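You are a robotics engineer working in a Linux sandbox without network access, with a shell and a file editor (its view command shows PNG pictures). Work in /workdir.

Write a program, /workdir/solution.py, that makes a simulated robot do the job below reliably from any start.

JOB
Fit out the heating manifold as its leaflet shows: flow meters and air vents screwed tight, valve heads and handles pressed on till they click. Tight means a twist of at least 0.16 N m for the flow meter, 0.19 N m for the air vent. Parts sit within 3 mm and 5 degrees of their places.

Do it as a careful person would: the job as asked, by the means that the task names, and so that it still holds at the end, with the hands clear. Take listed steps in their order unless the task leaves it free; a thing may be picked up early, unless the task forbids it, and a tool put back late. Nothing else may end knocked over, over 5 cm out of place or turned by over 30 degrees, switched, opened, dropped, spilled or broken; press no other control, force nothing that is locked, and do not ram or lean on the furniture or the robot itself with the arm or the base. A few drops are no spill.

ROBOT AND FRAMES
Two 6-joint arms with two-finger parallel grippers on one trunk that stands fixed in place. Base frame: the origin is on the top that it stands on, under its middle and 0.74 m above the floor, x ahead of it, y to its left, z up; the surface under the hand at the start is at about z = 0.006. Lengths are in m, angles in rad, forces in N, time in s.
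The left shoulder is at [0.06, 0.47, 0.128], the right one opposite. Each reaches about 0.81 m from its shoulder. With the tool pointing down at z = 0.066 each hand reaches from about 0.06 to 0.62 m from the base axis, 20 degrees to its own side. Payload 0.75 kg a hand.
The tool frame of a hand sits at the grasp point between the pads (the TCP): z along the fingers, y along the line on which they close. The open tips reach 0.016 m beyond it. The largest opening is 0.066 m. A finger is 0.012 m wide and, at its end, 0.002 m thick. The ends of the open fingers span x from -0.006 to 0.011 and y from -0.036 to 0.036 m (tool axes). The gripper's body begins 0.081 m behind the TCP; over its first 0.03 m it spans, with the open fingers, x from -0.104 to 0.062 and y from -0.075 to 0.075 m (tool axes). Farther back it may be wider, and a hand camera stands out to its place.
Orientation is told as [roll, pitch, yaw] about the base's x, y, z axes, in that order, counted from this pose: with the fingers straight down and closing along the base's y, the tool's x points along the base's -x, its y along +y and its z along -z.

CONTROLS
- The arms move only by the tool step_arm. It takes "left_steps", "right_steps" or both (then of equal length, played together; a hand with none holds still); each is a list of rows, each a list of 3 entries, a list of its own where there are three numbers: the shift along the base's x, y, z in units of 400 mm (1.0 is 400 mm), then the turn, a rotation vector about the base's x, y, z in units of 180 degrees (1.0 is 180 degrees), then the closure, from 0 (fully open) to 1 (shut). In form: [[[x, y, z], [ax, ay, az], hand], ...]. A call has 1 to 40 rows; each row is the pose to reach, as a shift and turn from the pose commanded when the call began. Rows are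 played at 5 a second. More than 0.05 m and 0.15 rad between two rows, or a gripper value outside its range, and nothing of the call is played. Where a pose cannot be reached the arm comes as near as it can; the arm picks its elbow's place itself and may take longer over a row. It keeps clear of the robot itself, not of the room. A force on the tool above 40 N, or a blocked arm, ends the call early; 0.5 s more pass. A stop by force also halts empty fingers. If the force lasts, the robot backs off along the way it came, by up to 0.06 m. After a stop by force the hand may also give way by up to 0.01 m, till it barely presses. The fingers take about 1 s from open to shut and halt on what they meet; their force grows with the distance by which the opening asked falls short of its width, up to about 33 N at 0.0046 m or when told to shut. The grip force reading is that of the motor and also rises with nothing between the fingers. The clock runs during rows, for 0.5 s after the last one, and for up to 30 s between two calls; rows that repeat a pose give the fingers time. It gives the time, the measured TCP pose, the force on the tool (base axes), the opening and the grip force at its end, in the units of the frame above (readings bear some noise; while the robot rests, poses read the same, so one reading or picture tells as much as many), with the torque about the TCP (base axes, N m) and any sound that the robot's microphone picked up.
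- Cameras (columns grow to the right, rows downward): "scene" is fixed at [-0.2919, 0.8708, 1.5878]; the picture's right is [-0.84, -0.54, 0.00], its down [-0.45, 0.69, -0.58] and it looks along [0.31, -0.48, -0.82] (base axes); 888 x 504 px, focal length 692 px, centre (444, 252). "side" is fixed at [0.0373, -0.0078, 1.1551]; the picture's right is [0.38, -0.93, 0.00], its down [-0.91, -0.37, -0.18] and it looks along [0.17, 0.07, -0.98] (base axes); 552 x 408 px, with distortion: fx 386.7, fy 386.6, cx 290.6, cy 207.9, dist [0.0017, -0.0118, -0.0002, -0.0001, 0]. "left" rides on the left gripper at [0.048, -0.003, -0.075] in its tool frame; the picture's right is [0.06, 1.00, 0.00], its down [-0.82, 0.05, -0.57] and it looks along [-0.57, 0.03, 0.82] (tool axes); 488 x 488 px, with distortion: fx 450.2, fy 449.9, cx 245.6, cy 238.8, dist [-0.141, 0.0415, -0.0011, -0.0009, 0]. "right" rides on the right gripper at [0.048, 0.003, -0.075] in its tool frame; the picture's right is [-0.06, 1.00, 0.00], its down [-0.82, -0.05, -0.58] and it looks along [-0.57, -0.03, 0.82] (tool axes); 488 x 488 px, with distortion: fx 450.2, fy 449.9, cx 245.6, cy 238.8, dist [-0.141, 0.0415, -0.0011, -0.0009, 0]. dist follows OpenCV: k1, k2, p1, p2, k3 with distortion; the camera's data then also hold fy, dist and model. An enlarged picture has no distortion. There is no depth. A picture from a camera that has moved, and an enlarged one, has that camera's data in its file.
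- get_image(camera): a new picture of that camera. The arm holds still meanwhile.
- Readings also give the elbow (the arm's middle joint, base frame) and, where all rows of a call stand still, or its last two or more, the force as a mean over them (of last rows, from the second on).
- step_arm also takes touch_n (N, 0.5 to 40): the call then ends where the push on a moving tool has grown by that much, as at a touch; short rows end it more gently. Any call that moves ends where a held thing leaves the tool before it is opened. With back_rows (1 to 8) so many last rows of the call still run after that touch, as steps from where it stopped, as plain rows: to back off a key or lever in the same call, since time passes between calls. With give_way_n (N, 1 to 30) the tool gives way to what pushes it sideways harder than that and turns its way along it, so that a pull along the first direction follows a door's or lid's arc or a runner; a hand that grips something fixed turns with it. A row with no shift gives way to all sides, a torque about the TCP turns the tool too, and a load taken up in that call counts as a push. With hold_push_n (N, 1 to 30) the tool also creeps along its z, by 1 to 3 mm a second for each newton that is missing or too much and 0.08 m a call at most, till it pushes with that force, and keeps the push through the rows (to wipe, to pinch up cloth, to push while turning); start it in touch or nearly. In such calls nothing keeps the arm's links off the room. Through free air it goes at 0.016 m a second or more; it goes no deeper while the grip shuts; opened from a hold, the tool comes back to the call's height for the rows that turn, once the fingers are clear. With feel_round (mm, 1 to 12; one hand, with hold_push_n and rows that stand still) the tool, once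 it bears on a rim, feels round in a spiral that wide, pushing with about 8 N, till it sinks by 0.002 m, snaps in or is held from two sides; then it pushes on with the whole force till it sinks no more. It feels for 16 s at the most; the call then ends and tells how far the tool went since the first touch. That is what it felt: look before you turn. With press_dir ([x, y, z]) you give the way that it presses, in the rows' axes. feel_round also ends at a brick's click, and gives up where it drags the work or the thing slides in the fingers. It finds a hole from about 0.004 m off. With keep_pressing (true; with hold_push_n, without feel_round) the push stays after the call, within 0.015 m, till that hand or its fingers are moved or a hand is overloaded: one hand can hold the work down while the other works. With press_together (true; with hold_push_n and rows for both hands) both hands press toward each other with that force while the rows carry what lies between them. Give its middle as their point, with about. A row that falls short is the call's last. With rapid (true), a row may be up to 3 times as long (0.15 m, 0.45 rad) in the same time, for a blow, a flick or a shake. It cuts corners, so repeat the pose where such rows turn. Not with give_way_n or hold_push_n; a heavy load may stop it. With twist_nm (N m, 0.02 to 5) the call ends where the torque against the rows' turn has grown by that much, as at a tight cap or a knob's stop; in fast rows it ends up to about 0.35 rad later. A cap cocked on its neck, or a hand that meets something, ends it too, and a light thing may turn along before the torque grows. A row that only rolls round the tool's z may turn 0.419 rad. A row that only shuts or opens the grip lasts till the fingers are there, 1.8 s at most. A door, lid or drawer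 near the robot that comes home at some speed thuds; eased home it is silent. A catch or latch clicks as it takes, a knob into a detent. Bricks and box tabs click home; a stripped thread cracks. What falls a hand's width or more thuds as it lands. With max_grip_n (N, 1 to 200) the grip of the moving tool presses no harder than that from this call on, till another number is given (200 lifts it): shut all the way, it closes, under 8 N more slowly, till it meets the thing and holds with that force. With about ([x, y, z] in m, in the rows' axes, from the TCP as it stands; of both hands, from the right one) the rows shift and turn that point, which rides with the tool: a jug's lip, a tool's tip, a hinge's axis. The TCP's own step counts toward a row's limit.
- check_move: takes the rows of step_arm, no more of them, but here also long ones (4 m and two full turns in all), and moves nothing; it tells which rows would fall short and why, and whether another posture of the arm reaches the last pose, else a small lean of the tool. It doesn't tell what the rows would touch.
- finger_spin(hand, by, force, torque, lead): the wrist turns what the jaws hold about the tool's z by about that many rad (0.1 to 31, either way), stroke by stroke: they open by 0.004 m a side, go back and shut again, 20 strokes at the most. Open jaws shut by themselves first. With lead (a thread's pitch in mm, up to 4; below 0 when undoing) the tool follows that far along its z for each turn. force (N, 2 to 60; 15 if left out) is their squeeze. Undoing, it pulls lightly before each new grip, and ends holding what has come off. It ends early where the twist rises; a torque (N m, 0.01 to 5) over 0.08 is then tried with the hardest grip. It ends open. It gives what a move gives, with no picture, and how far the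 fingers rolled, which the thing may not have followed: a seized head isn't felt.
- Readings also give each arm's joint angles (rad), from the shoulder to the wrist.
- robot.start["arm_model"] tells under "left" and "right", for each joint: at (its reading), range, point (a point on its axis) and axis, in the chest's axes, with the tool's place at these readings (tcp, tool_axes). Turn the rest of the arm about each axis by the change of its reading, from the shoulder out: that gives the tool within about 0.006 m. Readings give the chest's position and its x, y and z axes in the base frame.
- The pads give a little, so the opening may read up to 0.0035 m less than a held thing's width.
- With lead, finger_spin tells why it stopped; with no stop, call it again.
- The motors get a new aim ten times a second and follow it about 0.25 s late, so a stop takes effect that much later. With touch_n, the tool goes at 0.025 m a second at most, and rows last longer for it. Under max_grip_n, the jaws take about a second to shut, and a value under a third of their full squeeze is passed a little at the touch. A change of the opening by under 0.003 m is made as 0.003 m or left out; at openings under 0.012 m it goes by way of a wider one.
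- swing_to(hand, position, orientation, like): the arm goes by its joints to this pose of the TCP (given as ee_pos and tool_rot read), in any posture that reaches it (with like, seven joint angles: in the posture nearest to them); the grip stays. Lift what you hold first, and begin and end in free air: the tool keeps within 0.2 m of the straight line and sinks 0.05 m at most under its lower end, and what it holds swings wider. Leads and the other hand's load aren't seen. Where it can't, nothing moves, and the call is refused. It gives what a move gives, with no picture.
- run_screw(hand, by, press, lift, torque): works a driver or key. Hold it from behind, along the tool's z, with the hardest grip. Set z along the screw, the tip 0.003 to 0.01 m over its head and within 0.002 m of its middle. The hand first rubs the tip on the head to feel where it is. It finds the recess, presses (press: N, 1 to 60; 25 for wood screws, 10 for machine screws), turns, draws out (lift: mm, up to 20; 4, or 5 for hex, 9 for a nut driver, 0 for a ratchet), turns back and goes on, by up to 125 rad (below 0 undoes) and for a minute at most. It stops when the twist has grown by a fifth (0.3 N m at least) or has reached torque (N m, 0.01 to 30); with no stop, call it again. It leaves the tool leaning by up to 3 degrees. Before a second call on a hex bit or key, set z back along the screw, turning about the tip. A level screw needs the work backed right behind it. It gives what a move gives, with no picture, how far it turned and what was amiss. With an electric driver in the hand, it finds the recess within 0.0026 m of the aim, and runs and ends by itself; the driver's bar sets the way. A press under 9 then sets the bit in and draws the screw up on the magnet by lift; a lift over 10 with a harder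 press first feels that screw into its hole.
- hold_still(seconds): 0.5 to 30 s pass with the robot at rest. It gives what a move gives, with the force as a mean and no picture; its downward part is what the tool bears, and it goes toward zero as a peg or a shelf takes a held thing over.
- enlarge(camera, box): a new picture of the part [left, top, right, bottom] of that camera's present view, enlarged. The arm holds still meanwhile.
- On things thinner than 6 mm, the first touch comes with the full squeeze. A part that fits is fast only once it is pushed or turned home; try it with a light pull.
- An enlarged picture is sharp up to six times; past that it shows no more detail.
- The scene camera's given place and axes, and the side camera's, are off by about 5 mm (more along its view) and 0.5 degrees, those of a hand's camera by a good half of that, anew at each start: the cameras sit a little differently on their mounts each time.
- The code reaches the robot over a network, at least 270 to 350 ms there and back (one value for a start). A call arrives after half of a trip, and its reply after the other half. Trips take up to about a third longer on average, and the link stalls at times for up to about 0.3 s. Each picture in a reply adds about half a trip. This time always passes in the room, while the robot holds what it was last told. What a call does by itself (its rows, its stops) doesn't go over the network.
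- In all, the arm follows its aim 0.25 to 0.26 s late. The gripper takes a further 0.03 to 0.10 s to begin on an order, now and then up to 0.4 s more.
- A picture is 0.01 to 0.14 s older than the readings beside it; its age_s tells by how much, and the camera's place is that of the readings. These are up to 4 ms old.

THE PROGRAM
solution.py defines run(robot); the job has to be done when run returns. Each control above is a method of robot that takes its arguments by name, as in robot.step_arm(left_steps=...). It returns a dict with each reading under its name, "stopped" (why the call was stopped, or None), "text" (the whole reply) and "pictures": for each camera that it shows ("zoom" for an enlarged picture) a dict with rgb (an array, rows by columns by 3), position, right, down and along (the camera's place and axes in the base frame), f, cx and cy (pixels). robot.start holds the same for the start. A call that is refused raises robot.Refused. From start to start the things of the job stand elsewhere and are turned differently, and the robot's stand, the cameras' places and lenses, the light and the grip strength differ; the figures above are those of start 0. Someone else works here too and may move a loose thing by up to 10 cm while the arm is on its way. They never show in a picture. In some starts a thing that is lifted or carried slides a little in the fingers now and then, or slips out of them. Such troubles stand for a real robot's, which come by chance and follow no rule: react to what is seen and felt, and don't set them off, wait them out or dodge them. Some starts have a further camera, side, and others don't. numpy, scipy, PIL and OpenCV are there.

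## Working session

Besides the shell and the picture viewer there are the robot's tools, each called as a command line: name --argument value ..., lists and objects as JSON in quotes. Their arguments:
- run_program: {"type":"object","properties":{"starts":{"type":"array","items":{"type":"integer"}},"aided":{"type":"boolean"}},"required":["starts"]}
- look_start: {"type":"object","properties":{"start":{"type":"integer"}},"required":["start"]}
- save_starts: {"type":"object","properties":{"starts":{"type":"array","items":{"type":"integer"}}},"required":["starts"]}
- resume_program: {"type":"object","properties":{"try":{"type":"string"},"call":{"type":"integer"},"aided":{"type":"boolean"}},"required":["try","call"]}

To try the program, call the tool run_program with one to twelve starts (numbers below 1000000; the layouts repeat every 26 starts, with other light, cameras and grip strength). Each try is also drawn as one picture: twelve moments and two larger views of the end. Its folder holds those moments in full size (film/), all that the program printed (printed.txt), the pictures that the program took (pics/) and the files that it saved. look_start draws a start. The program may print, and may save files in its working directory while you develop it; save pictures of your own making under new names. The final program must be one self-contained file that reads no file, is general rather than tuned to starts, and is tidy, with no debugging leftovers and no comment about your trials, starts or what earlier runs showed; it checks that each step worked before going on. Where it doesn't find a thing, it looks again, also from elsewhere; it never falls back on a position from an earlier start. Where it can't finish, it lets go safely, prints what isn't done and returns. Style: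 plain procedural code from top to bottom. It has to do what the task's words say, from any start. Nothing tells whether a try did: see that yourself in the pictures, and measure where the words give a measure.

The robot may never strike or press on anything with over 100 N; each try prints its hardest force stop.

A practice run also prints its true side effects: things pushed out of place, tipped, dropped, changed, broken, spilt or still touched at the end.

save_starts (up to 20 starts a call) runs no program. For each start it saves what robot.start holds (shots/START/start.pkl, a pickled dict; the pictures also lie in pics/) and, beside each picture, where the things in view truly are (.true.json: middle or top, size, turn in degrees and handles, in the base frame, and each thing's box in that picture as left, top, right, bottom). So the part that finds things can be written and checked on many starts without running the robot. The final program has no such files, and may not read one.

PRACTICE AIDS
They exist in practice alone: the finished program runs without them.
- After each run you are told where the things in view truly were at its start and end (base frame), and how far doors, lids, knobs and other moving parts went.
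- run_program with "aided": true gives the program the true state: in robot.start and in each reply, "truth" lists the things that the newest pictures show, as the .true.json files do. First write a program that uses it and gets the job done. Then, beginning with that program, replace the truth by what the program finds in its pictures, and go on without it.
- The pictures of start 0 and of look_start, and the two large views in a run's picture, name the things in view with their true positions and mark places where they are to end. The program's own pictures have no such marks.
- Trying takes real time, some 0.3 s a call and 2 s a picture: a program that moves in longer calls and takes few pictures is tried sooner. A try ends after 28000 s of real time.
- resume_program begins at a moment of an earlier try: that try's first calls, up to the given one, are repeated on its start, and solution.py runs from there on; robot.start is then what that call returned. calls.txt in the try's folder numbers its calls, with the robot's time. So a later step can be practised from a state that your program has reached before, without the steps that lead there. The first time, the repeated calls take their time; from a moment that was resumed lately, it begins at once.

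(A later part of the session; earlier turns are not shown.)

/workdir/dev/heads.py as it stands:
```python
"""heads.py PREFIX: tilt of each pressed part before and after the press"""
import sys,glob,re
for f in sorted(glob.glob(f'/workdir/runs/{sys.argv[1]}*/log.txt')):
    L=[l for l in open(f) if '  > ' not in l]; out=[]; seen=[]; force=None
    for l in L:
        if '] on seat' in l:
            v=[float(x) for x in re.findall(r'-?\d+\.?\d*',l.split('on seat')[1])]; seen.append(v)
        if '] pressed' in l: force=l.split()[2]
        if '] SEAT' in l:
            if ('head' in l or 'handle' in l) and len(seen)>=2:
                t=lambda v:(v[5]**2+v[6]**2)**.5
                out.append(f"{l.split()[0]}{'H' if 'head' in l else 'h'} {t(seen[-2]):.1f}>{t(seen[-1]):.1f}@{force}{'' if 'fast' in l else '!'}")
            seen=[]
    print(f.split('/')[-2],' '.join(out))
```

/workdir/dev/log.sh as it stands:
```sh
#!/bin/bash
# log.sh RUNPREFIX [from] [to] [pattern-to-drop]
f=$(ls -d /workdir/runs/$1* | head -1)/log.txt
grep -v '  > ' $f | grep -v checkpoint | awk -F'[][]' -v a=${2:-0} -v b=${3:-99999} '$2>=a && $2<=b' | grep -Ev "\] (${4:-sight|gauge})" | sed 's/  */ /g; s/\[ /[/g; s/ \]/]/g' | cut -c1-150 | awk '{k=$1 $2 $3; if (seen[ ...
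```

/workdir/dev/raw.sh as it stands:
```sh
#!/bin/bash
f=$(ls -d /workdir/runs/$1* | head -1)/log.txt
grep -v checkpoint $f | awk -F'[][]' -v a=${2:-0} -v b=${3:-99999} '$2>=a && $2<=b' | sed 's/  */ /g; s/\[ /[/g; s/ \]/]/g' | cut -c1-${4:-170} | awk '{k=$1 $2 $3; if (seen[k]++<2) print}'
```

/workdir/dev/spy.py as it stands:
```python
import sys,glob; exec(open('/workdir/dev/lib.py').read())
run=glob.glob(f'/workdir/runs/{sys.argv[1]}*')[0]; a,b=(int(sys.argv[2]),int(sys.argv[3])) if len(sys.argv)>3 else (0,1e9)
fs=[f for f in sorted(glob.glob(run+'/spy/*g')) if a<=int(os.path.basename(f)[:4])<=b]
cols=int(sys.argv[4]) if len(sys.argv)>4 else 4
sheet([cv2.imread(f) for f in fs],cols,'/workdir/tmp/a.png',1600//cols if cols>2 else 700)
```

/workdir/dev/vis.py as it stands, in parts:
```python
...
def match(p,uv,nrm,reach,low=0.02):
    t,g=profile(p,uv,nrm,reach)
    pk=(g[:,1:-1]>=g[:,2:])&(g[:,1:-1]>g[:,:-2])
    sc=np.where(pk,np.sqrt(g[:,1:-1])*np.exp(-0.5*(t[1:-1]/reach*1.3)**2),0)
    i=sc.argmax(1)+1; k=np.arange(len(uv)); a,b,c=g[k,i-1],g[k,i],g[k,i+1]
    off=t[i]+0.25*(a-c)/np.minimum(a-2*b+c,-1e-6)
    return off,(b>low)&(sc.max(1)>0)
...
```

View /workdir/tmp/a.png

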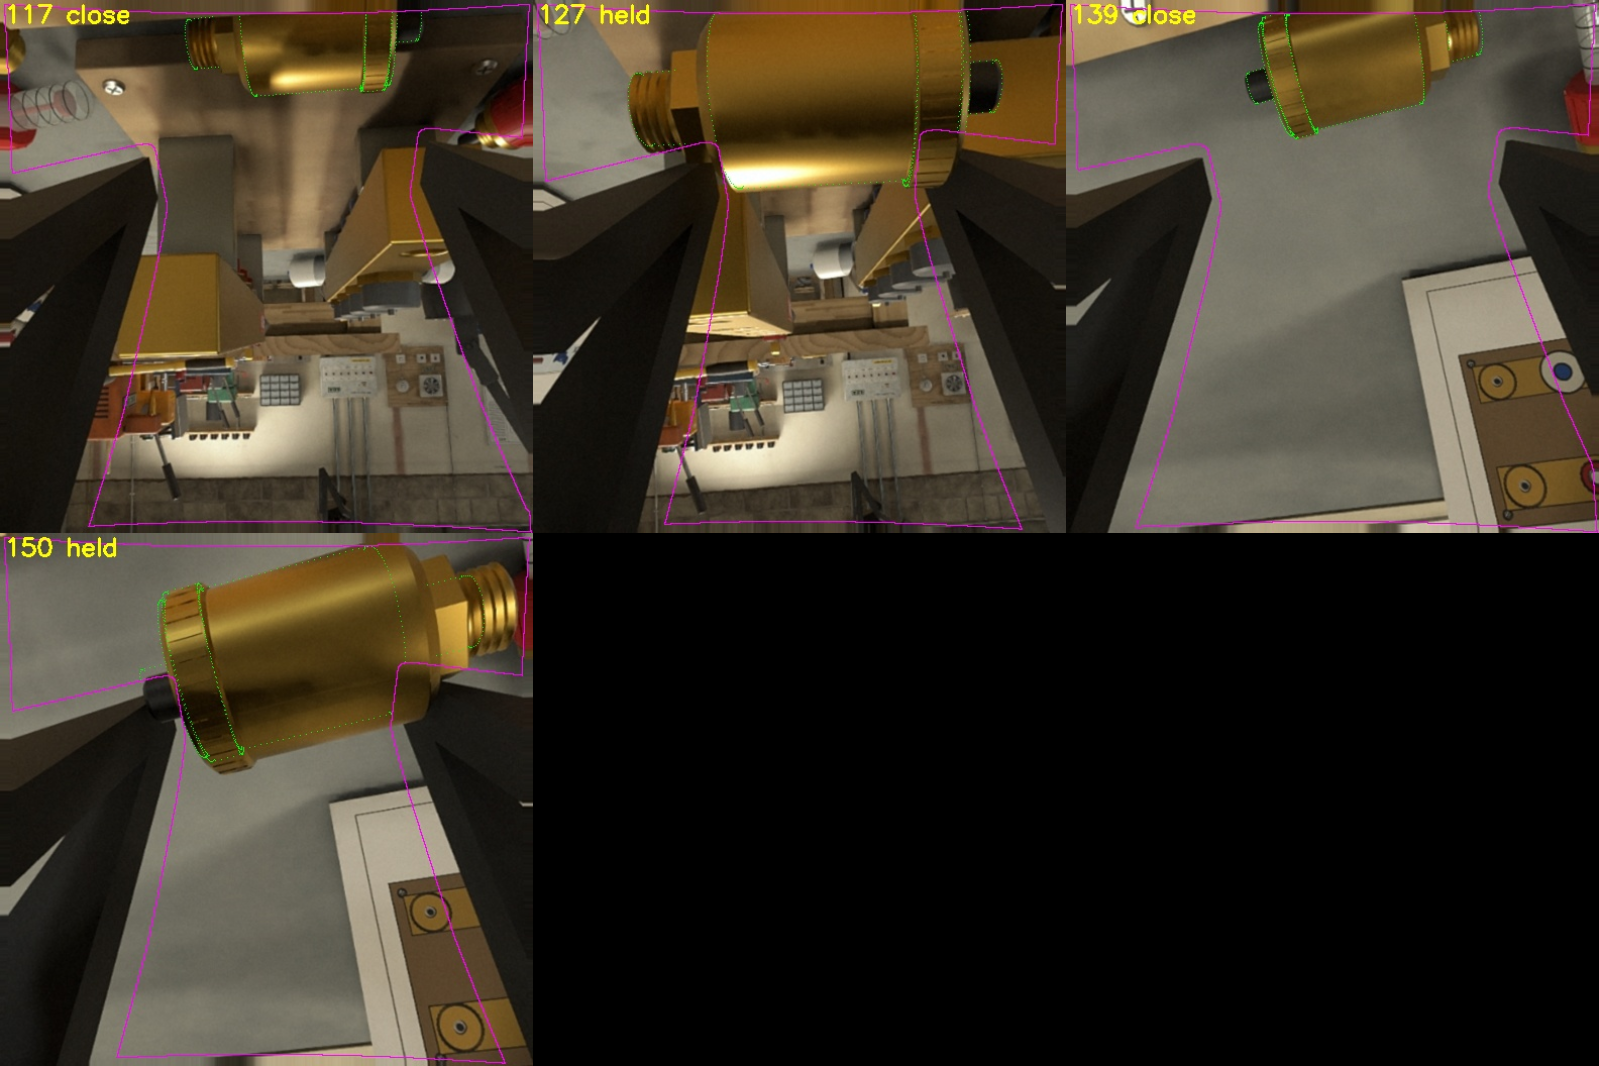

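```bash
cd /workdir && cat > tmp/p10.py <<'EOF'
import glob,re,sys,numpy as np,collections
num=lambda s:[float(x) for x in re.findall(r'-?\d+\.?\d*(?:e-?\d+)?',s)]
cnt=collections.Counter()
for f in sorted(glob.glob('/workdir/runs/0*/log.txt')):
    run=f.split('/')[-2]
    if run<sys.argv[1]: continue
    L=open(f).read().splitlines(); cur=None
    def flush():
        if not cur or 'w' not in cur: return
        lost='lost' in cur['ev']
        cnt[cur['t'],cur['k'][:8],lost]+=1
        if cur['t']=='pinch' and not (abs(cur['p'][0])<60 and abs(cur['p'][1])<170):
            n=cur['n']; tz=n[7]+16*n[13]
            if len(sys.argv)>2 and sys.argv[2] in cur['k']: print(run[:3],run[9:].ljust(5),cur['c'].ljust(5),cur['k'][:8],np.array(cur['p'],int),'dep %3.0f'%(cur['p'][2]-tz),'off',np.round(np.array(n[5:7])+16*np.array(n[11:13])-n[:2]).astype(int),'lean %.2f'%np.hypot(n[11],n[12]),'w',n[14],cur.get('w',''),'|',' '.join(cur['ev']))
    for l in L:
        c=l[1:l.find(']')]; b=l[l.find(']')+2:]
        if b.startswith('pinch'):
            flush(); n=num(b); n=n[:3]+[0]+n[3:]; cur=dict(t='pinch',c=c,k=b[6:],p=n[:3],n=n,ev=[])
        elif b.startswith('choose'):
            flush(); cur=dict(t='side',c=c,k=b[7:],ev=[])
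        elif b.startswith('screw') or b.startswith('look afresh'): flush(); cur=None
        elif cur:
            if 'max_grip_n' in b and 'w' not in cur: cur['w']=re.search(r'w=([\d.]+)',b).group(1)
            elif re.match('lost|laid|jammed|set down|to seat|in hand',b): cur['ev'].append(b.split()[0])
    flush()
for k in sorted({k[:2] for k in cnt}): print(k,cnt[k+(True,)],'lost of',cnt[k+(True,)]+cnt[k+(False,)])
EOF
python3 tmp/p10.py 037 ' '
```

```text
037 10    366   flow met [-129 -268   13] dep   5 off [ -8 -11] lean 0.00 w 0.047 0.0456 | lost
037 10    385   flow met [-130 -283   14] dep   5 off [ -6 -13] lean 0.00 w 0.047 0.0453 | in in laid
037 11    973   red hand [-208  259    6] dep   2 off [ 1 -1] lean 0.12 w 0.056 0.055 | in in laid
037 12    396   flow met [ -76 -362   13] dep  -0 off [-3 -7] lean 0.12 w 0.036 0.0338 | lost
037 16    145   flow met [ 90 -38  16] dep  11 off [ 1 -2] lean 0.12 w 0.033 0.0305 | in in laid
037 16    1038  red hand [-180   55    8] dep   2 off [-1 -1] lean 0.12 w 0.056 0.055 | in in laid
037 6     64    red hand [129  69   9] dep  -4 off [-3  3] lean 0.00 w 0.018 0.0161 | in in laid
039 6     645   air vent [ 92 -85  17] dep   8 off [ 8 21] lean 0.52 w 0.027 0.0247 | in in laid
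039 6     1210  blue han [-226  -67    7] dep  -2 off [-1  1] lean 0.52 w 0.057 0.0559 | in in laid
040 57    165   flow met [118 -14  15] dep   5 off [2 6] lean 0.12 w 0.037 0.0342 | in in laid
040 57    1075  red hand [-262  265    6] dep  -1 off [-3 -3] lean 0.52 w 0.025 0.0161 | in in laid
040 59    448   flow met [ -74 -338   13] dep -10 off [9 0] lean 0.00 w 0.021 0.0199 | in in laid
040 59    632   air vent [163 -62  16] dep  -9 off [14 -1] lean 0.30 w 0.043 0.0 | 
040 59    649   air vent [154 -61  15] dep  -1 off [ 0 -2] lean 0.29 w 0.033 0.0307 | in in laid
040 61    435   flow met [   6 -350   12] dep   5 off [ 5 -3] lean 0.00 w 0.036 0.034 | in in laid
040 66    71    air vent [  89 -213   17] dep -10 off [ 3 -1] lean 0.12 w 0.043 0.0074 | lost
040 66    91    air vent [  -1 -183   18] dep  -9 off [ 0 -3] lean 0.12 w 0.044 0.0419 | in in laid
040 66    116   valve he [-98  49  20] dep   5 off [-1 -1] lean 0.12 w 0.056 0.0524 | in in laid
040 66    495   flow met [-127 -229   13] dep   5 off [ -9 -11] lean 0.12 w 0.047 0.0453 | in in laid
040 69    96    red hand [114 144   7] dep  -4 off [-4  5] lean 0.00 w 0.025 0.0237 | in in laid
040 69    124   flow met [-94 -63  13] dep   8 off [-10  12] lean 0.00 w 0.047 0.0459 | in in laid
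040 69    421   flow met [  33 -350   12] dep -10 off [-9  0] lean 0.00 w 0.02 0.02 | in in laid
040 71    312   flow met [-115 -344   12] dep   5 off [-2  3] lean 0.00 w 0.033 0.0306 | in in laid
040 71    498   air vent [-137 -229   16] dep   5 off [ 4 -3] lean 0.00 w 0.052 0.0498 | in in laid
040 72    126   flow met [-100   44   13] dep   5 off [0 2] lean 0.12 w 0.033 0.0307 | in in laid
040 72    913   valve he [-242   20   21] dep   4 off [-7 -1] lean 0.72 w 0.056 0.0513 | in in laid
040 73    359   flow met [-123 -286   13] dep   5 off [-13 -18] lean 0.00 w 0.046 0.045 | in in laid
040 74    89    air vent [145 -93  16] dep   5 off [-11  -6] lean 0.00 w 0.054 0.0569 | in in laid
040 74    990   red hand [-239  359    8] dep  -3 off [  9 -12] lean 0.29 w 0.02 0.0179 | lost
042 73    713   air vent [-332 -124   17] dep   5 off [-2  2] lean 0.84 w 0.06 0.0312 | in set
043 101   80    flow met [  68 -184   15] dep   1 off [4 3] lean 0.29 w 0.033 0.0304 | in in laid
043 101   405   flow met [-132 -218   13] dep   5 off [-6 -5] lean 0.00 w 0.033 0.0304 | in in laid
043 102   100   air vent [96 91 16] dep  -9 off [5 1] lean 0.12 w 0.043 0.041 | in in laid
043 102   452   flow met [-137 -293   13] dep   8 off [-8 -8] lean 0.00 w 0.057 0.0536 | in lost
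043 102   474   flow met [-129 -257   14] dep   5 off [-6  8] lean 0.00 w 0.036 0.0338 | in in laid
043 103   97    flow met [ -33 -182   14] dep -10 off [-6  7] lean 0.30 w 0.022 0.0201 | in in laid
043 78    94    blue han [-97  25   7] dep   1 off [6 1] lean 0.12 w 0.057 0.056 | in in laid
043 78    119   flow met [  50 -187   13] dep   1 off [-9 12] lean 0.12 w 0.057 0.0552 | in in laid
043 78    646   air vent [  90 -306   16] dep  11 off [ 1 -1] lean 0.00 w 0.055 0.053 | in in laid
043 79    68    air vent [  40 -184   15] dep -10 off [-1  5] lean 0.29 w 0.043 0.0472 | in in laid
043 79    94    air vent [134 -56  17] dep  -9 off [-5  0] lean 0.30 w 0.044 0.0476 | in in laid
043 79    951   red hand [-270  241    7] dep   1 off [  2 -20] lean 0.52 w 0.017 0.0156 | in in laid
043 81    68    flow met [ -11 -181   13] dep -10 off [ 9 -3] lean 0.29 w 0.021 0.0199 | in in laid
043 93    68    flow met [  92 -207   13] dep   9 off [ 11 -14] lean 0.12 w 0.046 0.0287 | in in laid
043 93    935   valve he [-190  235   22] dep   8 off [ 1 -1] lean 0.30 w 0.056 0.0522 | in in laid
043 96    64    valve he [-99  32  21] dep   2 off [2 1] lean 0.00 w 0.057 0.0525 | in in laid
043 96    89    flow met [ -95 -112   13] dep   9 off [-7 10] lean 0.12 w 0.056 0.0533 | in in laid
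043 96    1068  blue han [-153  238    7] dep   2 off [0 1] lean 0.29 w 0.056 0.055 | in in laid
046 2002  96    blue han [-97  25   7] dep   1 off [6 1] lean 0.12 w 0.057 0.056 | in in laid
046 2002  124   flow met [  50 -187   13] dep  -9 off [1 6] lean 0.30 w 0.024 0.0315 | in in laid
046 2002  466   flow met [-237  -97   13] dep   4 off [-4 -4] lean 0.52 w 0.037 0.034 | in in laid
046 2002  643   air vent [  90 -306   16] dep  11 off [-3  0] lean 0.00 w 0.055 0.053 | in in laid
046 2003  200   air vent [  39 -185   16] dep -10 off [-1  6] lean 0.29 w 0.043 0.0414 | in in laid
046 2003  396   air vent [134 -55  17] dep   4 off [-12   3] lean 0.12 w 0.059 0.0576 | in in laid
046 2003  2385  red hand [-269  238    8] dep   0 off [  2 -17] lean 0.72 w 0.017 0.0158 | in in laid
046 3000  373   flow met [-129 -267   13] dep   5 off [ -8 -12] lean 0.00 w 0.047 0.0454 | in in laid
046 3001  1041  red hand [-209  260    7] dep   2 off [0 0] lean 0.30 w 0.056 0.055 | in in laid
046 3002  88    flow met [132 -53  13] dep   4 off [-13  13] lean 0.12 w 0.046 0.0457 | in in laid
046 3004  89    valve he [-98  48  20] dep   5 off [-2  1] lean 0.00 w 0.057 0.0522 | in in laid
046 3004  114   air vent [  -1 -183   17] dep -10 off [ 0 -3] lean 0.12 w 0.043 0.0417 | in in laid
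046 3004  140   air vent [  89 -213   17] dep  -9 off [ 3 -1] lean 0.12 w 0.043 0.0411 | in in laid
046 3004  530   flow met [-127 -228   12] dep  -1 off [-3 15] lean 0.00 w 0.057 0.0552 | in in laid
046 3005  67    flow met [  93 -207   13] dep   4 off [ 6 -9] lean 0.30 w 0.036 0.0339 | in in laid
046 3006  89    flow met [ 91 -38  15] dep   8 off [-1 -2] lean 0.12 w 0.033 0.0297 | in in laid
046 3006  201   air vent [   1 -186   17] dep -10 off [0 0] lean 0.12 w 0.043 0.0413 | in in laid
046 3007  109   flow met [-94 -63  13] dep   8 off [-10  13] lean 0.00 w 0.047 0.0456 | in in laid
046 3007  426   flow met [  33 -349   13] dep -10 off [-9  4] lean 0.00 w 0.02 0.0199 | in in laid
047 2002  88    blue han [-97  25   8] dep   2 off [4 1] lean 0.12 w 0.057 0.056 | in in laid
047 2002  112   flow met [  50 -187   13] dep   6 off [-10  15] lean 0.12 w 0.057 0.0553 | in in laid
047 2002  656   air vent [  90 -306   16] dep  11 off [-3  0] lean 0.00 w 0.055 0.053 | in in laid
047 2003  67    air vent [  40 -185   16] dep  -7 off [-4 21] lean 0.72 w 0.043 0.0464 | in in laid
047 2003  94    air vent [134 -55  17] dep  11 off [-16   3] lean 0.00 w 0.059 0.0568 | in in laid
047 2003  1073  red hand [-269  240    8] dep   0 off [  2 -17] lean 0.72 w 0.017 0.0156 | in in laid
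047 3001  537   flow met [101  15  13] dep   2 off [-3 -8] lean 0.72 w 0.03 0.0248 | in in laid
047 3001  1173  red hand [-210  262    6] dep  -0 off [-13  16] lean 0.52 w 0.019 0.0164 | in in laid
047 3004  86    valve he [-98  48  20] dep  10 off [4 1] lean 0.12 w 0.057 0.0525 | in in laid
047 3004  112   air vent [  -1 -183   17] dep  -9 off [-1 20] lean 0.72 w 0.044 0.0468 | in lost
047 3004  136   air vent [  89 -213   17] dep  11 off [15 -7] lean 0.00 w 0.052 0.0513 | in lost
047 3004  185   air vent [  28 -188   18] dep  -2 off [ 3 18] lean 0.52 w 0.053 0.0558 | lost
047 3004  208   air vent [  30 -188   17] dep   2 off [ 4 19] lean 0.52 w 0.053 0.0522 | lost
047 3004  227   air vent [  32 -181   17] dep  -9 off [ 0 20] lean 0.72 w 0.043 0.0465 | in in laid
047 3006  96    flow met [ 91 -38  15] dep  11 off [17 -6] lean 0.00 w 0.026 0.0216 | in in laid
047 4009  88    flow met [ -93 -158   13] dep   8 off [-12  14] lean 0.00 w 0.046 0.0452 | in in laid
047 4009  141   flow met [118 -14  13] dep   1 off [15  8] lean 0.29 w 0.03 0.018 | in lost
047 4009  1243  red hand [-262  264    7] dep   0 off [-13   1] lean 0.72 w 0.044 0.0 | 
047 4011  411   flow met [ -74 -340   12] dep   8 off [ 18 -15] lean 0.00 w 0.029 0.0281 | in in laid
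047 4020  145   flow met [ 90 -37  16] dep  12 off [ 1 -3] lean 0.12 w 0.033 0.0304 | in in laid
047 4020  1187  red hand [  0 240  13] dep   8 off [ 2 -1] lean 0.00 w 0.024 0.0232 | in in laid
047 59    460   flow met [ -74 -338   14] dep  10 off [-15 -11] lean 0.12 w 0.057 0.055 | in in laid
('pinch', 'air vent') 15 lost of 58
('pinch', 'blue han') 0 lost of 5
('pinch', 'flow met') 4 lost of 39
('pinch', 'red hand') 1 lost of 13
('pinch', 'valve he') 0 lost of 6
('side', 'air vent') 5 lost of 117
('side', 'blue han') 0 lost of 124
('side', 'flow met') 4 lost of 281
('side', 'red hand') 0 lost of 107
('side', 'valve he') 2 lost of 287
```

```bash
cd /workdir && dev/log.sh 047_start2004 62 175 'later' | cut -c1-180; echo; dev/log.sh 047_start3001 470 560 'later' | cut -c1-180; echo; dev/log.sh 047_start4011 955 1000 'later' | cut -c1-180
```

```text
[64] leaflet [0.176 0.01] 0.0
[64] found air vent [3. -28. 29.] [0.8 0.6 0.04] 2.29 0.68 69
[64] found valve head [13. 279. 20.] [-0.98 -0.21 0.] 1.57 0.79 99
[64] found air vent [-171. -160. 17.] [-0.55 -0.84 0.03] 1.86 0.7 62
[64] found valve head [236. 372. 21.] [0.53 -0.85 0.02] 1.02 0.76 93
[64] found valve head [-157. 183. 19.] [-0.2 -0.98 0.02] 1.8 0.92 23
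[64] found flow meter [-142. 34. 12.] [1. 0.09 0.02] 1.55 0.76 54
[64] found valve head [-86. 389. 20.] [-0.68 -0.73 0.] 1.06 0.89 49
[64] found red handle [-236. 66. 7.] [0.54 -0.84 0.02] 2.58 0.82 23
[64] found flow meter [-108. -118. 14.] [0.5 -0.87 -0.01] 1.47 0.83 51
[64] found flow meter [-69. -356. 13.] [0.65 -0.76 0.] 0.74 0.77 23
[64] found flow meter [119. -142. 13.] [0.47 0.88 0.01] 1.6 0.76 47
[64] found blue handle [-122. 283. 7.] [0.13 0.99 0.] 2.12 0.76 6
[64] pinch air vent [3. -28. 29.] left 2.85 [4. -25. 34.] [0. 1. 0. 0.12 0. -0.99] 0.049 0.056
[69] close 0.66 246 2.23 13.9 [0.3 0.3 -0.4] [-0.4 0.5 -0.2]
[74] at grasp [1.2 0.1 -0.1]
[75] tight lift 2.4 [0. 0. 5. -7. 0. 95.] 0.0
[85] in hand 0.21 367 d [-2. -0.2 -1.5] [-16.5 -21.8 -4.3] at [-4.3 -24.4 119.3] [36.5 33.7]
[86] lay by [-0. 360. 16.] [0.87 0.5 0.] 6.05
[88] in hand 0.2 386 d [-5.9 0.1 14.4] [-12.5 -16.5 -2.2] at [5.8 358.7 46.] [45.3 28.4]
[91] early touch 9.5
[94] spot is blocked
[96] lay by [-160. 100. 16.] [-0. -1. 0.] 5.99
[98] in hand 0.27 349 d [-15.9 -0.1 11.6] [7.4 10.2 -1.6] at [-170.2 89.6 49.7] [2.1 -55.8]
[101] early touch 10.1
[104] spot is blocked
[106] lay by [-140. -40. 16.] [-0. -1. 0.] 5.94
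[108] in hand 0.24 331 d [-10.4 0.1 7.1] [5. 6.9 -1.1] at [-142. -46.8 60.5] [1.1 -56.7]
[111] early touch 10.2
[114] spot is blocked
[115] set down [82. 442. 22.]
[119] early touch 8.8
[128] found air vent [56. 452. 15.] [0.78 -0.62 -0.] 1.35 0.63 17
[128] choose flow meter [119. -142. 13.] [0.47 0.88 0.01] right 0.0266 [2.356 0. 0.006 0.011] pick 0.78 seat -9 total 1.11 1
[133] close 0.76 299 2.04 9.6 [0.5 1.8 0.1] [-0.6 0.3 0.1]
[139] early touch 4.1
[143] at grasp [0.7 -3.4 -2.1]
[148] in hand 0.8 448 d [0.2 0.3 -1.4] [-0. 0.3 -0.] at [112. -139.6 64.3] [27. 50.6]
[149] lay by [120. -340. 13.] [-0. -1. 0.] 5.55
[151] in hand 0.72 450 d [0.1 -0. 0.] [0. 0. 0.] at [121.4 -340.7 58.8] [-0.3 -57.3]
[154] early touch 7.7
[156] spot is blocked
[157] lost []
[161] found flow meter [123. -340. 13.] [-0.01 -1. 0.01] 1.57 0.73 13
[161] choose flow meter [123. -340. 13.] [-0.01 -1. 0.01] right 0.0266 [1.178 1. 0.003 0.008] pick 1.86 seat 1.77 total 3.63 69
[165] close 0.77 243 1.51 10.4 [0.1 -1. 0.7] [0.4 -0. 0.1]
[170] at grasp [-0. -0. -0.1]
[175] in hand 0.69 436 d [-1.6 0.2 2.5] [-0.2 -0.3 -0.5] at [119.5 -337.1 65.9] [0.5 -57.3]

[473] in hand 0.69 398 d [-1. 0.1 2.1] [0.1 0.4 0.2] at [-143. -97.9 62.6] [-0.1 57.3]
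[476] in hand 0.74 381 d [1.5 -0.1 -1.9] [-0. -0.4 -0.] at [39.6 74.5 174.8] [0.8 0.5]
[476] to seat [0.045 0.075] 1.82 [1.16 0.33 1.92 -1.49 0.93 -0.98]
[480] in hand 0.74 386 d [-0.8 0. 0.8] [-0. 0.6 -0.] at [43.8 74.5 159.4] [-0.4 0.6]
[494] above [-0.6 -0.5 6.8]
[496] touch [0.3 -1.8 2.2]
[498] in hand 0.72 356 d [-0.7 -0. 0.7] [0.2 -0.4 0.4] at [45.7 74.6 128.4] [-0.2 0.]
[498] rests [0.7 -0.4 -0.6] [-0.2 0.]
[505] on seat 0.72 310 [-0.1 0.2 5.2] [-0.1 -0.1 0.]
[505] screw left 2.0 [0.84 0.6 0.99 0.09 1.59 2.65]
[516] twist 0.8 0.036 0.0 False [45. 74.9 141.1] 0.0249
[517] twist 3.4 0.056 0.02 False [45.1 74.4 143.8] 0.0249
[518] twist 5.2 0.025 -0.011 False [46.4 72.9 143.4] 0.0248
[525] seat is empty
[527] SEAT flow meter empty
[537] found flow meter [101. 15. 13.] [0.25 0.97 0.01] 1.64 0.79 15
[537] pinch flow meter [101. 15. 13.] left 2.55 [104. 17. 22.] [0.87 -0.5 -0. -0.36 -0.62 -0.7] 0.03 0.04
[541] close 0.74 247 1.23 10.5 [-0.4 -0.4 0.1] [-0.4 0.1 -0.7]
[549] at grasp [1.3 1.4 -2.1]
[554] in hand 0.44 357 d [12.8 -0.2 16.3] [2.7 19.3 -4.5] at [101.9 9.1 46.3] [14.2 51.7]
[555] lay by [-240. 60. 13.] [0.87 0.5 0.] 5.6
[557] in hand 0.39 368 d [5.2 -0.4 2.9] [-2.3 -12. 2.3] at [-235. 59.7 53.7] [50. 25.4]

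[955] pressed 14 [-0.6 0.3 -0.9] [0.2 4.1] [-0.3, 0.9, 14.7] []
[956] pressed 17 [-0.5 0.3 -1.2] [0.6 3.9] [-2.7, -2.3, 14.8] []
[957] pressed 20 [-0.4 0.2 -1.6] [1. 3.7] [0.4, 4.1, 19.8] []
[958] pressed 23 [-1. 0.4 -5.4] [1.3 3.5] [-0.3, -0.9, 18.8] ['snap']
[963] on seat 0.74 420 [-0.6 0.4 -1.7] [0.1 -0.5 0.]
[963] after press False
[963] SEAT valve head fast
[963] choose valve head [-209. 336. 20.] [-0.94 -0.34 0.] left 0.04 [1.44 1. 0.003 0.01] pick 1.33 seat -9 total 1.4 17
[968] close 0.64 311 1.42 24.1 [0.5 -1.1 0.1] [-0.2 0.5 0.1]
[973] at grasp [-1.2 -0.8 -1.]
[978] in hand 0.64 510 d [-0.1 0.2 -0.1] [-0.1 0.7 -0.6] at [-206.2 337.3 80.5] [-53.2 -21.2]
[979] lay by [-180. 0. 20.] [0.87 -0.5 0.] 5.27
[981] in hand 0.6 510 d [0. -0.1 -0.] [-0. -0.1 -0.] at [-174.2 2.1 73.3] [50. -28.]
[983] spot is blocked
[985] lay by [-220. 140. 20.] [0.87 -0.5 0.] 4.79
[987] in hand 0.55 510 d [-0. -0. -0.] [-0. 0.1 -0.] at [-213.6 136.7 67.2] [49.6 -28.6]
[993] laid [-0.7 0.2 0.7]
[995] choose valve head [-221. 140. 20.] [0.87 -0.5 0.] right 0.04 [0.785 1. 0.004 0.006] pick 1.66 seat 1.95 total 3.62 17
[1000] close 0.74 322 0.75 20.8 [1.2 2.5 0.1] [-0.4 -0.6 -0.3]
```

```bash
cd /workdir && grep "twist" runs/047_start3003/log.txt | tail -14 | cut -c1-120; dev/raw.sh 047_start3003 768 772 330; dev/raw.sh 047_start3003 1150 1154 330; python3 dev/heads.py 047 | tail -30; grep -h "] over" runs/047*/log.txt | awk '{print}' | sed 's/.*\] \[/[/' | sort | uniq -c | sort -k2 | head -30
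```

```text
[706] twist 7.8 0.064 -0.036 False [ -44.9 -134.3  121.9] 0.0315
[707] twist 10.4 0.094 -0.006 False [ -45.  -135.4  121.4] 0.0313
[713] twist 13.0 0.078 -0.022 False [ -44.5 -133.8  121. ] 0.0317
[714] twist 15.6 0.101 0.001 False [ -45.3 -135.8  120.5] 0.0317
[721] twist 16.0 0.107 0.007 True [ -46.2 -134.9  121.7] 0.0313
[722] twist 16.4 0.067 -0.033 True [ -45.8 -134.4  121.4] 0.0313
[723] twist 16.8 0.1 -0.0 True [ -45.7 -134.   121.3] 0.0313
[724] twist 17.2 0.076 -0.024 True [ -45.6 -133.8  121.5] 0.0313
[725] twist 17.6 0.087 -0.013 True [ -45.1 -133.6  121.4] 0.0313
[726] twist 18.0 0.093 -0.007 True [ -44.8 -133.7  121.3] 0.0313
[727] twist 18.4 0.082 -0.018 True [ -44.5 -134.   121.2] 0.0313
[728] twist 18.8 0.198 0.098 True [ -44.2 -134.4  121.2] 0.0313
[729] twist 19.2 0.365 0.265 True [ -44.1 -134.7  121.2] 0.0313
[730] twist 19.3 0.773 0.673 True [ -44.8 -134.7  120.8] 0.0315
[768] > hold_still {'seconds': 0.5} p=[20.8 376.3 78.9] F=[1.0, 0.4, -4.2] T=[0.0, -0.05, -0.03] w=0.0373 ff=31.8 
[769] > get_image {'camera': 'left'} {'taken': ''} pic 71
[769] in hand 0.64 386 d [0.7 0.1 -1.1] [-0.2 -0.5 0.8] at [25.5 370.2 78.6] [-34.9 45.4]
[770] > step_arm {'left_steps': 33} p=[66.8 129.6 266.9] F=[-3.9, 1.4, -1.1] T=[0.02, 0.13, -0.05] w=0.0373 ff=31.9 {'left hand out of reach, approached as far as the arm can': "row 18 (row 18: the arm can't take that pose from this posture; short by 0.005 m and 0.035 rad)"} 
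[771] > swing_to {'hand': 'left'} p=[66.8 129.4 267.2] F=[1.2, -1.6, 0.2] T=[-0.03, 0.0, 0.02] w=0.0373 ff=31.7 
[772] > step_arm {'left_steps': 21} p=[-45.6 27. 163.3] F=[-1.2, 3.9, -0.7] T=[-0.06, -0.04, 0.02] w=0.0373 ff=31.9 
[1150] > hold_still {'seconds': 0.5} p=[-115.2 205.6 81.3] F=[0.4, 0.8, -3.3] T=[-0.03, -0.05, 0.03] w=0.0547 ff=32.2 
[1151] > get_image {'camera': 'left'} {'taken': ''} pic 123
[1151] in hand 0.74 289 d [-0.6 -0.1 -0.9] [-0.1 0.5 -0.2] at [-115.1 209.3 68.3] [-0. -57.3]
[1152] > step_arm {'left_steps': 24} p=[-62.6 212.2 197.3] F=[-1.4, 3.6, -1.3] T=[0.02, -0.01, -0.09] w=0.0547 ff=32.2 {'left hand out of reach, approached as far as the arm can': "row 10 (row 10: the arm can't take that pose from this posture; short by 0.01 m and 0.122 rad)"} 
[1153] > swing_to {'hand': 'left'} p=[-63.4 210.9 197.8] F=[-0.2, -2.3, 1.0] T=[0.02, 0.01, 0.07] w=0.0547 ff=31.9 
[1154] > step_arm {'left_steps': 14} p=[-56.4 281.1 67.2] F=[-0.8, 2.4, 0.4] T=[-0.01, 0.01, -0.13] w=0.0547 ff=32.6 
[1154] lay by [-60. 280. 8.] [0.87 0.5 0.] 4.51
047_start2002 [842]H 1.2>1.0@26 [934]H 3.9>1.4@23 [1028]H 4.7>1.0@23 [1110]H 0.7>2.7@23 [1206]h 2.1>1.8@26 [1294]h 2.0>2.1@23
047_start2003 [812]H 1.9>1.3@29 [877]H 1.4>0.9@26 [962]H 0.8>0.9@23 [1069]H 1.3>1.0@23 [1183]h 1.1>0.9@20 [1270]h 1.8>2.6@26
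047_start2004 [855]H 2.1>0.4@23 [918]H 2.4>0.5@26 [980]H 0.6>0.9@23 [1068]H 0.8>0.9@23 [1155]h 2.3>1.7@26 [1249]h 1.4>2.1@26
047_start3001 [907]H 0.4>0.1@23 [973]H 0.6>1.8@23 [1056]H 1.8>0.9@23 [1160]H 2.9>0.8@20 [1279]h 1.5>1.5@26 [1370]h 1.2>2.4@23
047_start3003 [818]H 1.3>0.7@26 [880]H 1.4>0.6@23 [983]H 2.7>0.9@20 [1129]H 0.8>0.6@26 [1251]h 1.5>2.3@26 [1341]h 1.4>1.8@26
047_start3004 
047_start3006 [901]H 1.0>0.9@23 [1018]H 0.9>0.9@23 [1104]H 3.5>0.3@26 [1219]H 1.5>0.6@23 [1331]h 1.7>3.2@26 [1447]h 2.4>1.7@23
047_start4006 [910]H 0.1>0.4@23 [971]H 3.2>0.7@20 [1063]H 1.4>0.9@26 [1158]H 1.0>0.8@29 [1246]h 1.2>2.1@23 [1336]h 1.6>2.2@26
047_start4009 [911]H 2.2>0.6@23 [984]H 4.0>0.9@26 [1072]H 2.9>0.8@23 [1234]H 3.3>2.7@17 [1371]h 1.4>1.1@23 [1496]h 2.0>2.1@26
047_start4011 [791]H 1.2>0.7@26 [877]H 2.2>0.8@26 [963]H 2.8>0.5@23 [1056]H 4.0>0.9@26 [1153]h 1.3>2.2@26 [1333]h 0.9>2.1@23
047_start4020 [845]H 0.3>0.9@26 [913]H 1.0>1.0@23 [1020]H 1.4>1.2@26 [1110]H 4.4>1.0@23 [1269]h 1.4>2.1@20 [1401]h 1.1>2.1@26
047_start59 [855]H 0.9>0.6@23 [943]H 1.5>0.8@23 [1034]H 2.2>0.9@26 [1146]H 2.3>0.8@23 [1239]h 1.4>1.7@23 [1352]h 3.7>4.3@26
      1 [0.4  0.54]
      1 [0.43 0.6 ]
      1 [0.51]
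      3 [0.52]
      2 [0.53]
      1 [0.54]
      1 [0.56]
      2 [0.57]
      1 [0.58]
      1 [0.61]
      3 [0.62]
      2 [0.63]
      5 [0.64]
      5 [0.65]
      9 [0.66]
      5 [0.67]
      1 [0.68 0.65 0.8 ]
      3 [0.68]
      9 [0.69]
      1 [0.6]
      1 [0.7  0.81]
      1 [0.7 0.7]
      1 [0.71 0.67]
      1 [0.71 0.82]
      5 [0.71]
      1 [0.72 0.62]
     12 [0.72]
      1 [0.73 0.81]
      2 [0.73]
      9 [0.74]
```

```bash
cd /workdir && dev/raw.sh 047_start3001 505 526 200; python3 - <<'EOF'
import glob,re,numpy as np
for pre in ('046','047'):
    zs=[]
    for f in sorted(glob.glob(f'/workdir/runs/{pre}*/log.txt')):
        kind=None
        for l in open(f):
            m=re.search(r'\] twist ([\d.]+) \S+ \S+ \w+ \[(.*)\] ([\d.]+)',l)
            if m and float(m.group(3))<0.028 and m.group(1) in('0.8','3.4','5.2'):
                zs.append((float(m.group(1)),float(m.group(2).split()[2])))
    zs=np.array(zs)
    for t in (0.8,3.4,5.2): print(pre,t,np.percentile(zs[zs[:,0]==t,1],[0,10,50,90,97,100]).round(1))
EOF
```

```text
[505] > get_image {'camera': 'left'} {'taken': ''} pic 62
[505] on seat 0.72 310 [-0.1 0.2 5.2] [-0.1 -0.1 0.]
[505] screw left 2.0 [0.84 0.6 0.99 0.09 1.59 2.65]
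[506] > step_arm {'left_steps': 1} p=[42.1 73.5 178.2] F=[0.0, 0.2, 1.0] T=[0.04, 0.07, -0.04] w=0.0335 ff=0.0 
[507] > step_arm {'left_steps': 6} p=[42.8 72.7 152.7] F=[3.8, -4.9, 2.6] T=[0.03, 0.05, 0.04] w=0.0335 ff=0.1 
[508] > step_arm {'left_steps': 1} p=[43.1 73.4 152.4] F=[1.1, -1.4, 1.5] T=[0.01, 0.04, 0.03] w=0.0335 ff=0.0 
[509] > step_arm {'left_steps': 1} p=[45.6 75.2 151.5] F=[3.3, -4.9, 2.3] T=[-0.01, 0.09, 0.07] w=0.0335 ff=0.1 
[510] > step_arm {'left_steps': 8} p=[46.6 75.5 137.2] F=[2.2, -3.5, 1.6] T=[0.05, 0.05, -0.03] w=0.0335 ff=0.0 
[511] > step_arm {'left_steps': 1} p=[46.2 76.2 134.] F=[4.7, -4.5, 1.1] T=[0.04, 0.0, -0.05] w=0.0335 ff=0.0 
[512] > step_arm {'left_steps': 1} p=[45.2 76.2 135.] F=[2.1, -2.4, -2.8] T=[0.03, -0.03, -0.05] w=0.0335 ff=0.1 
[513] > step_arm {'left_steps': 1} p=[45.4 76.6 136.1] F=[-0.5, 0.9, -3.5] T=[-0.05, 0.02, -0.06] w=0.0335 ff=0.0 
[514] > step_arm {'left_steps': 1} p=[45.5 75.6 138.7] F=[-0.1, 1.2, -3.4] T=[-0.07, -0.01, -0.04] w=0.0335 ff=0.0 
[515] > step_arm {'left_steps': 1, 'max_grip_n': 14} p=[44.8 74.9 139.9] F=[1.2, -0.6, 0.9] T=[0.07, 0.03, -0.04] w=0.0249 ff=12.4 
[516] > step_arm {'left_steps': 3} p=[45. 74.9 141.1] F=[1.4, -0.1, 0.4] T=[0.06, 0.02, 0.03] w=0.0249 ff=12.3 
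[516] twist 0.8 0.036 0.0 False [45. 74.9 141.1] 0.0249
[517] > step_arm {'left_steps': 7} p=[45.1 74.4 143.8] F=[-1.2, 2.6, -2.3] T=[-0.04, -0.02, 0.06] w=0.0249 ff=12.6 
[517] twist 3.4 0.056 0.02 False [45.1 74.4 143.8] 0.0249
[518] > step_arm {'left_steps': 5} p=[46.4 72.9 143.4] F=[3.7, -3.3, 0.1] T=[-0.04, -0.04, 0.03] w=0.0248 ff=12.2 
[518] twist 5.2 0.025 -0.011 False [46.4 72.9 143.4] 0.0248
[519] > step_arm {'left_steps': 1} p=[46.1 72.8 143.5] F=[5.6, -3.9, 1.9] T=[0.06, 0.04, 0.03] w=0.0339 ff=0.1 {'heard': 'thud'} 
[520] > step_arm {'left_steps': 3} p=[43.3 73.8 158.2] F=[-5.1, 5.9, -3.3] T=[0.02, -0.07, -0.01] w=0.0339 ff=0.0 
[521] > step_arm {'left_steps': 14} p=[44.7 72.2 161.] F=[2.4, -2.7, 1.4] T=[0.0, 0.0, -0.03] w=0.0339 ff=0.0 
[522] > step_arm {'left_steps': 1} p=[42.9 74.3 153.8] F=[1.9, -2.8, 2.5] T=[0.05, 0.02, 0.06] w=0.0339 ff=0.0 
[523] > step_arm {'left_steps': 1} p=[44.3 74.7 153.2] F=[-3.4, 2.9, 0.7] T=[0.04, 0.08, 0.03] w=0.0339 ff=0.1 
[524] > step_arm {'left_steps': 8} p=[45.6 74.8 137.1] F=[-0.4, 0.0, 1.7] T=[-0.04, -0.09, 0.03] w=0.0339 ff=0.0 
[525] > step_arm {'left_steps': 1, 'max_grip_n': 14} p=[44.7 76.7 135.3] F=[-3.1, 2.2, -0.7] T=[-0.02, -0.09, 0.03] w=0.0 ff=12.6 
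[525] seat is empty
[526] > step_arm {'left_steps': 1, 'max_grip_n': 200} p=[44.8 76.7 135.2] F=[-3.7, 4.1, -0.6] T=[-0.03, -0.06, 0.04] w=0.0379 ff=0.1 
046 0.8 [134.4 135.1 137.2 139.6 140.2 141. ]
046 3.4 [133.6 134.5 136.9 139.2 140.9 143.9]
046 5.2 [133.1 133.9 136.6 138.7 140.4 142.6]
047 0.8 [132.7 135.7 137.1 140.4 141.6 142.3]
047 3.4 [132.6 135.3 136.6 139.5 142.6 144.4]
047 5.2 [132.2 134.8 136.2 139.8 141.8 143.4]
```

```bash
cd /workdir && dev/log.sh 047_start59 1300 1362 'later' | cut -c1-160; python3 dev/spy.py 047_start59 1225 1362 4
```

```text
[1301] close 0.78 208 2.21 5.8 [0.1 -1. -0.] [-0.4 -0.5 0.3]
[1306] at grasp [-0.2 0.6 -0.1]
[1311] in hand 0.66 363 d [-1. 0.1 1.] [0.5 -1.2 -0.1] at [-221.2 160.4 69.5] [0.7 0.5]
[1314] in hand 0.62 363 d [0.2 -0. -0.3] [0.1 -0.2 -0.] at [-47.9 134. 145.3] [-0.5 0.6]
[1314] to seat [-0.045 0.135] 1.82 [0.94 0.33 1.56 -0.01 1.4 2.52]
[1318] in hand 0.67 363 d [-0.1 0. 0.1] [-0.1 -0.1 0.] at [-44.2 134.2 116.9] [-0.4 0.2]
[1321] above [0.1 -0.5 15.6]
[1324] touch [0.1 0.2 -0.9]
[1326] in hand 0.62 361 d [1.6 -0.1 -2.2] [0.1 3.4 0.] at [-44.8 133.7 95.2] [-0. 3.3]
[1326] rests [0.2 -1.7 1.2] [-0. 3.3]
[1332] on seat 0.73 283 [0.8 -0.8 -0.2] [-3.5 -1.2 -1.]
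[1340] top [2.4 0.1 0.8]
[1341] pressed 7 [0.5 -0.2 -0.1] [0. 0.] [0.2, 0.9, 6.7] []
[1342] pressed 11 [0.5 -0.2 -0.2] [-0.4 0.1] [-0.7, -0.1, 9.8] []
[1343] pressed 14 [0.5 -0.2 -0.2] [-0.7 0.3] [0.6, -0.5, 13.9] []
[1344] pressed 17 [0.5 -0.2 -0.3] [-1.1 0.4] [-0.3, 1.3, 16.8] []
[1345] pressed 20 [0.5 -0.1 -0.3] [-1.4 0.6] [0.6, -1.2, 19.2] []
[1346] pressed 23 [0.5 -0. -0.4] [-1.8 0.7] [2.6, -2.4, 23.6] []
[1347] pressed 26 [0.5 -0. -1.2] [-2.2 0.7] [2.9, -3.0, 26.1] ['snap']
[1352] on seat 0.71 300 [0.6 -0.7 -1.4] [-4.2 -1.1 -1.4]
[1352] after press False
[1352] SEAT blue handle fast
[1356] over flow meter [45. -75.] [0.96]
[1361] over flow meter [45. 75.] [0.88]
[1361] over air vent [45. -135.] [0.78]
[1361] over valve head [-45. -75.] [0.78]
[1361] over red handle [45. 135.] [0.67]
[1361] over blue handle [-45. 135.] [0.76]
```

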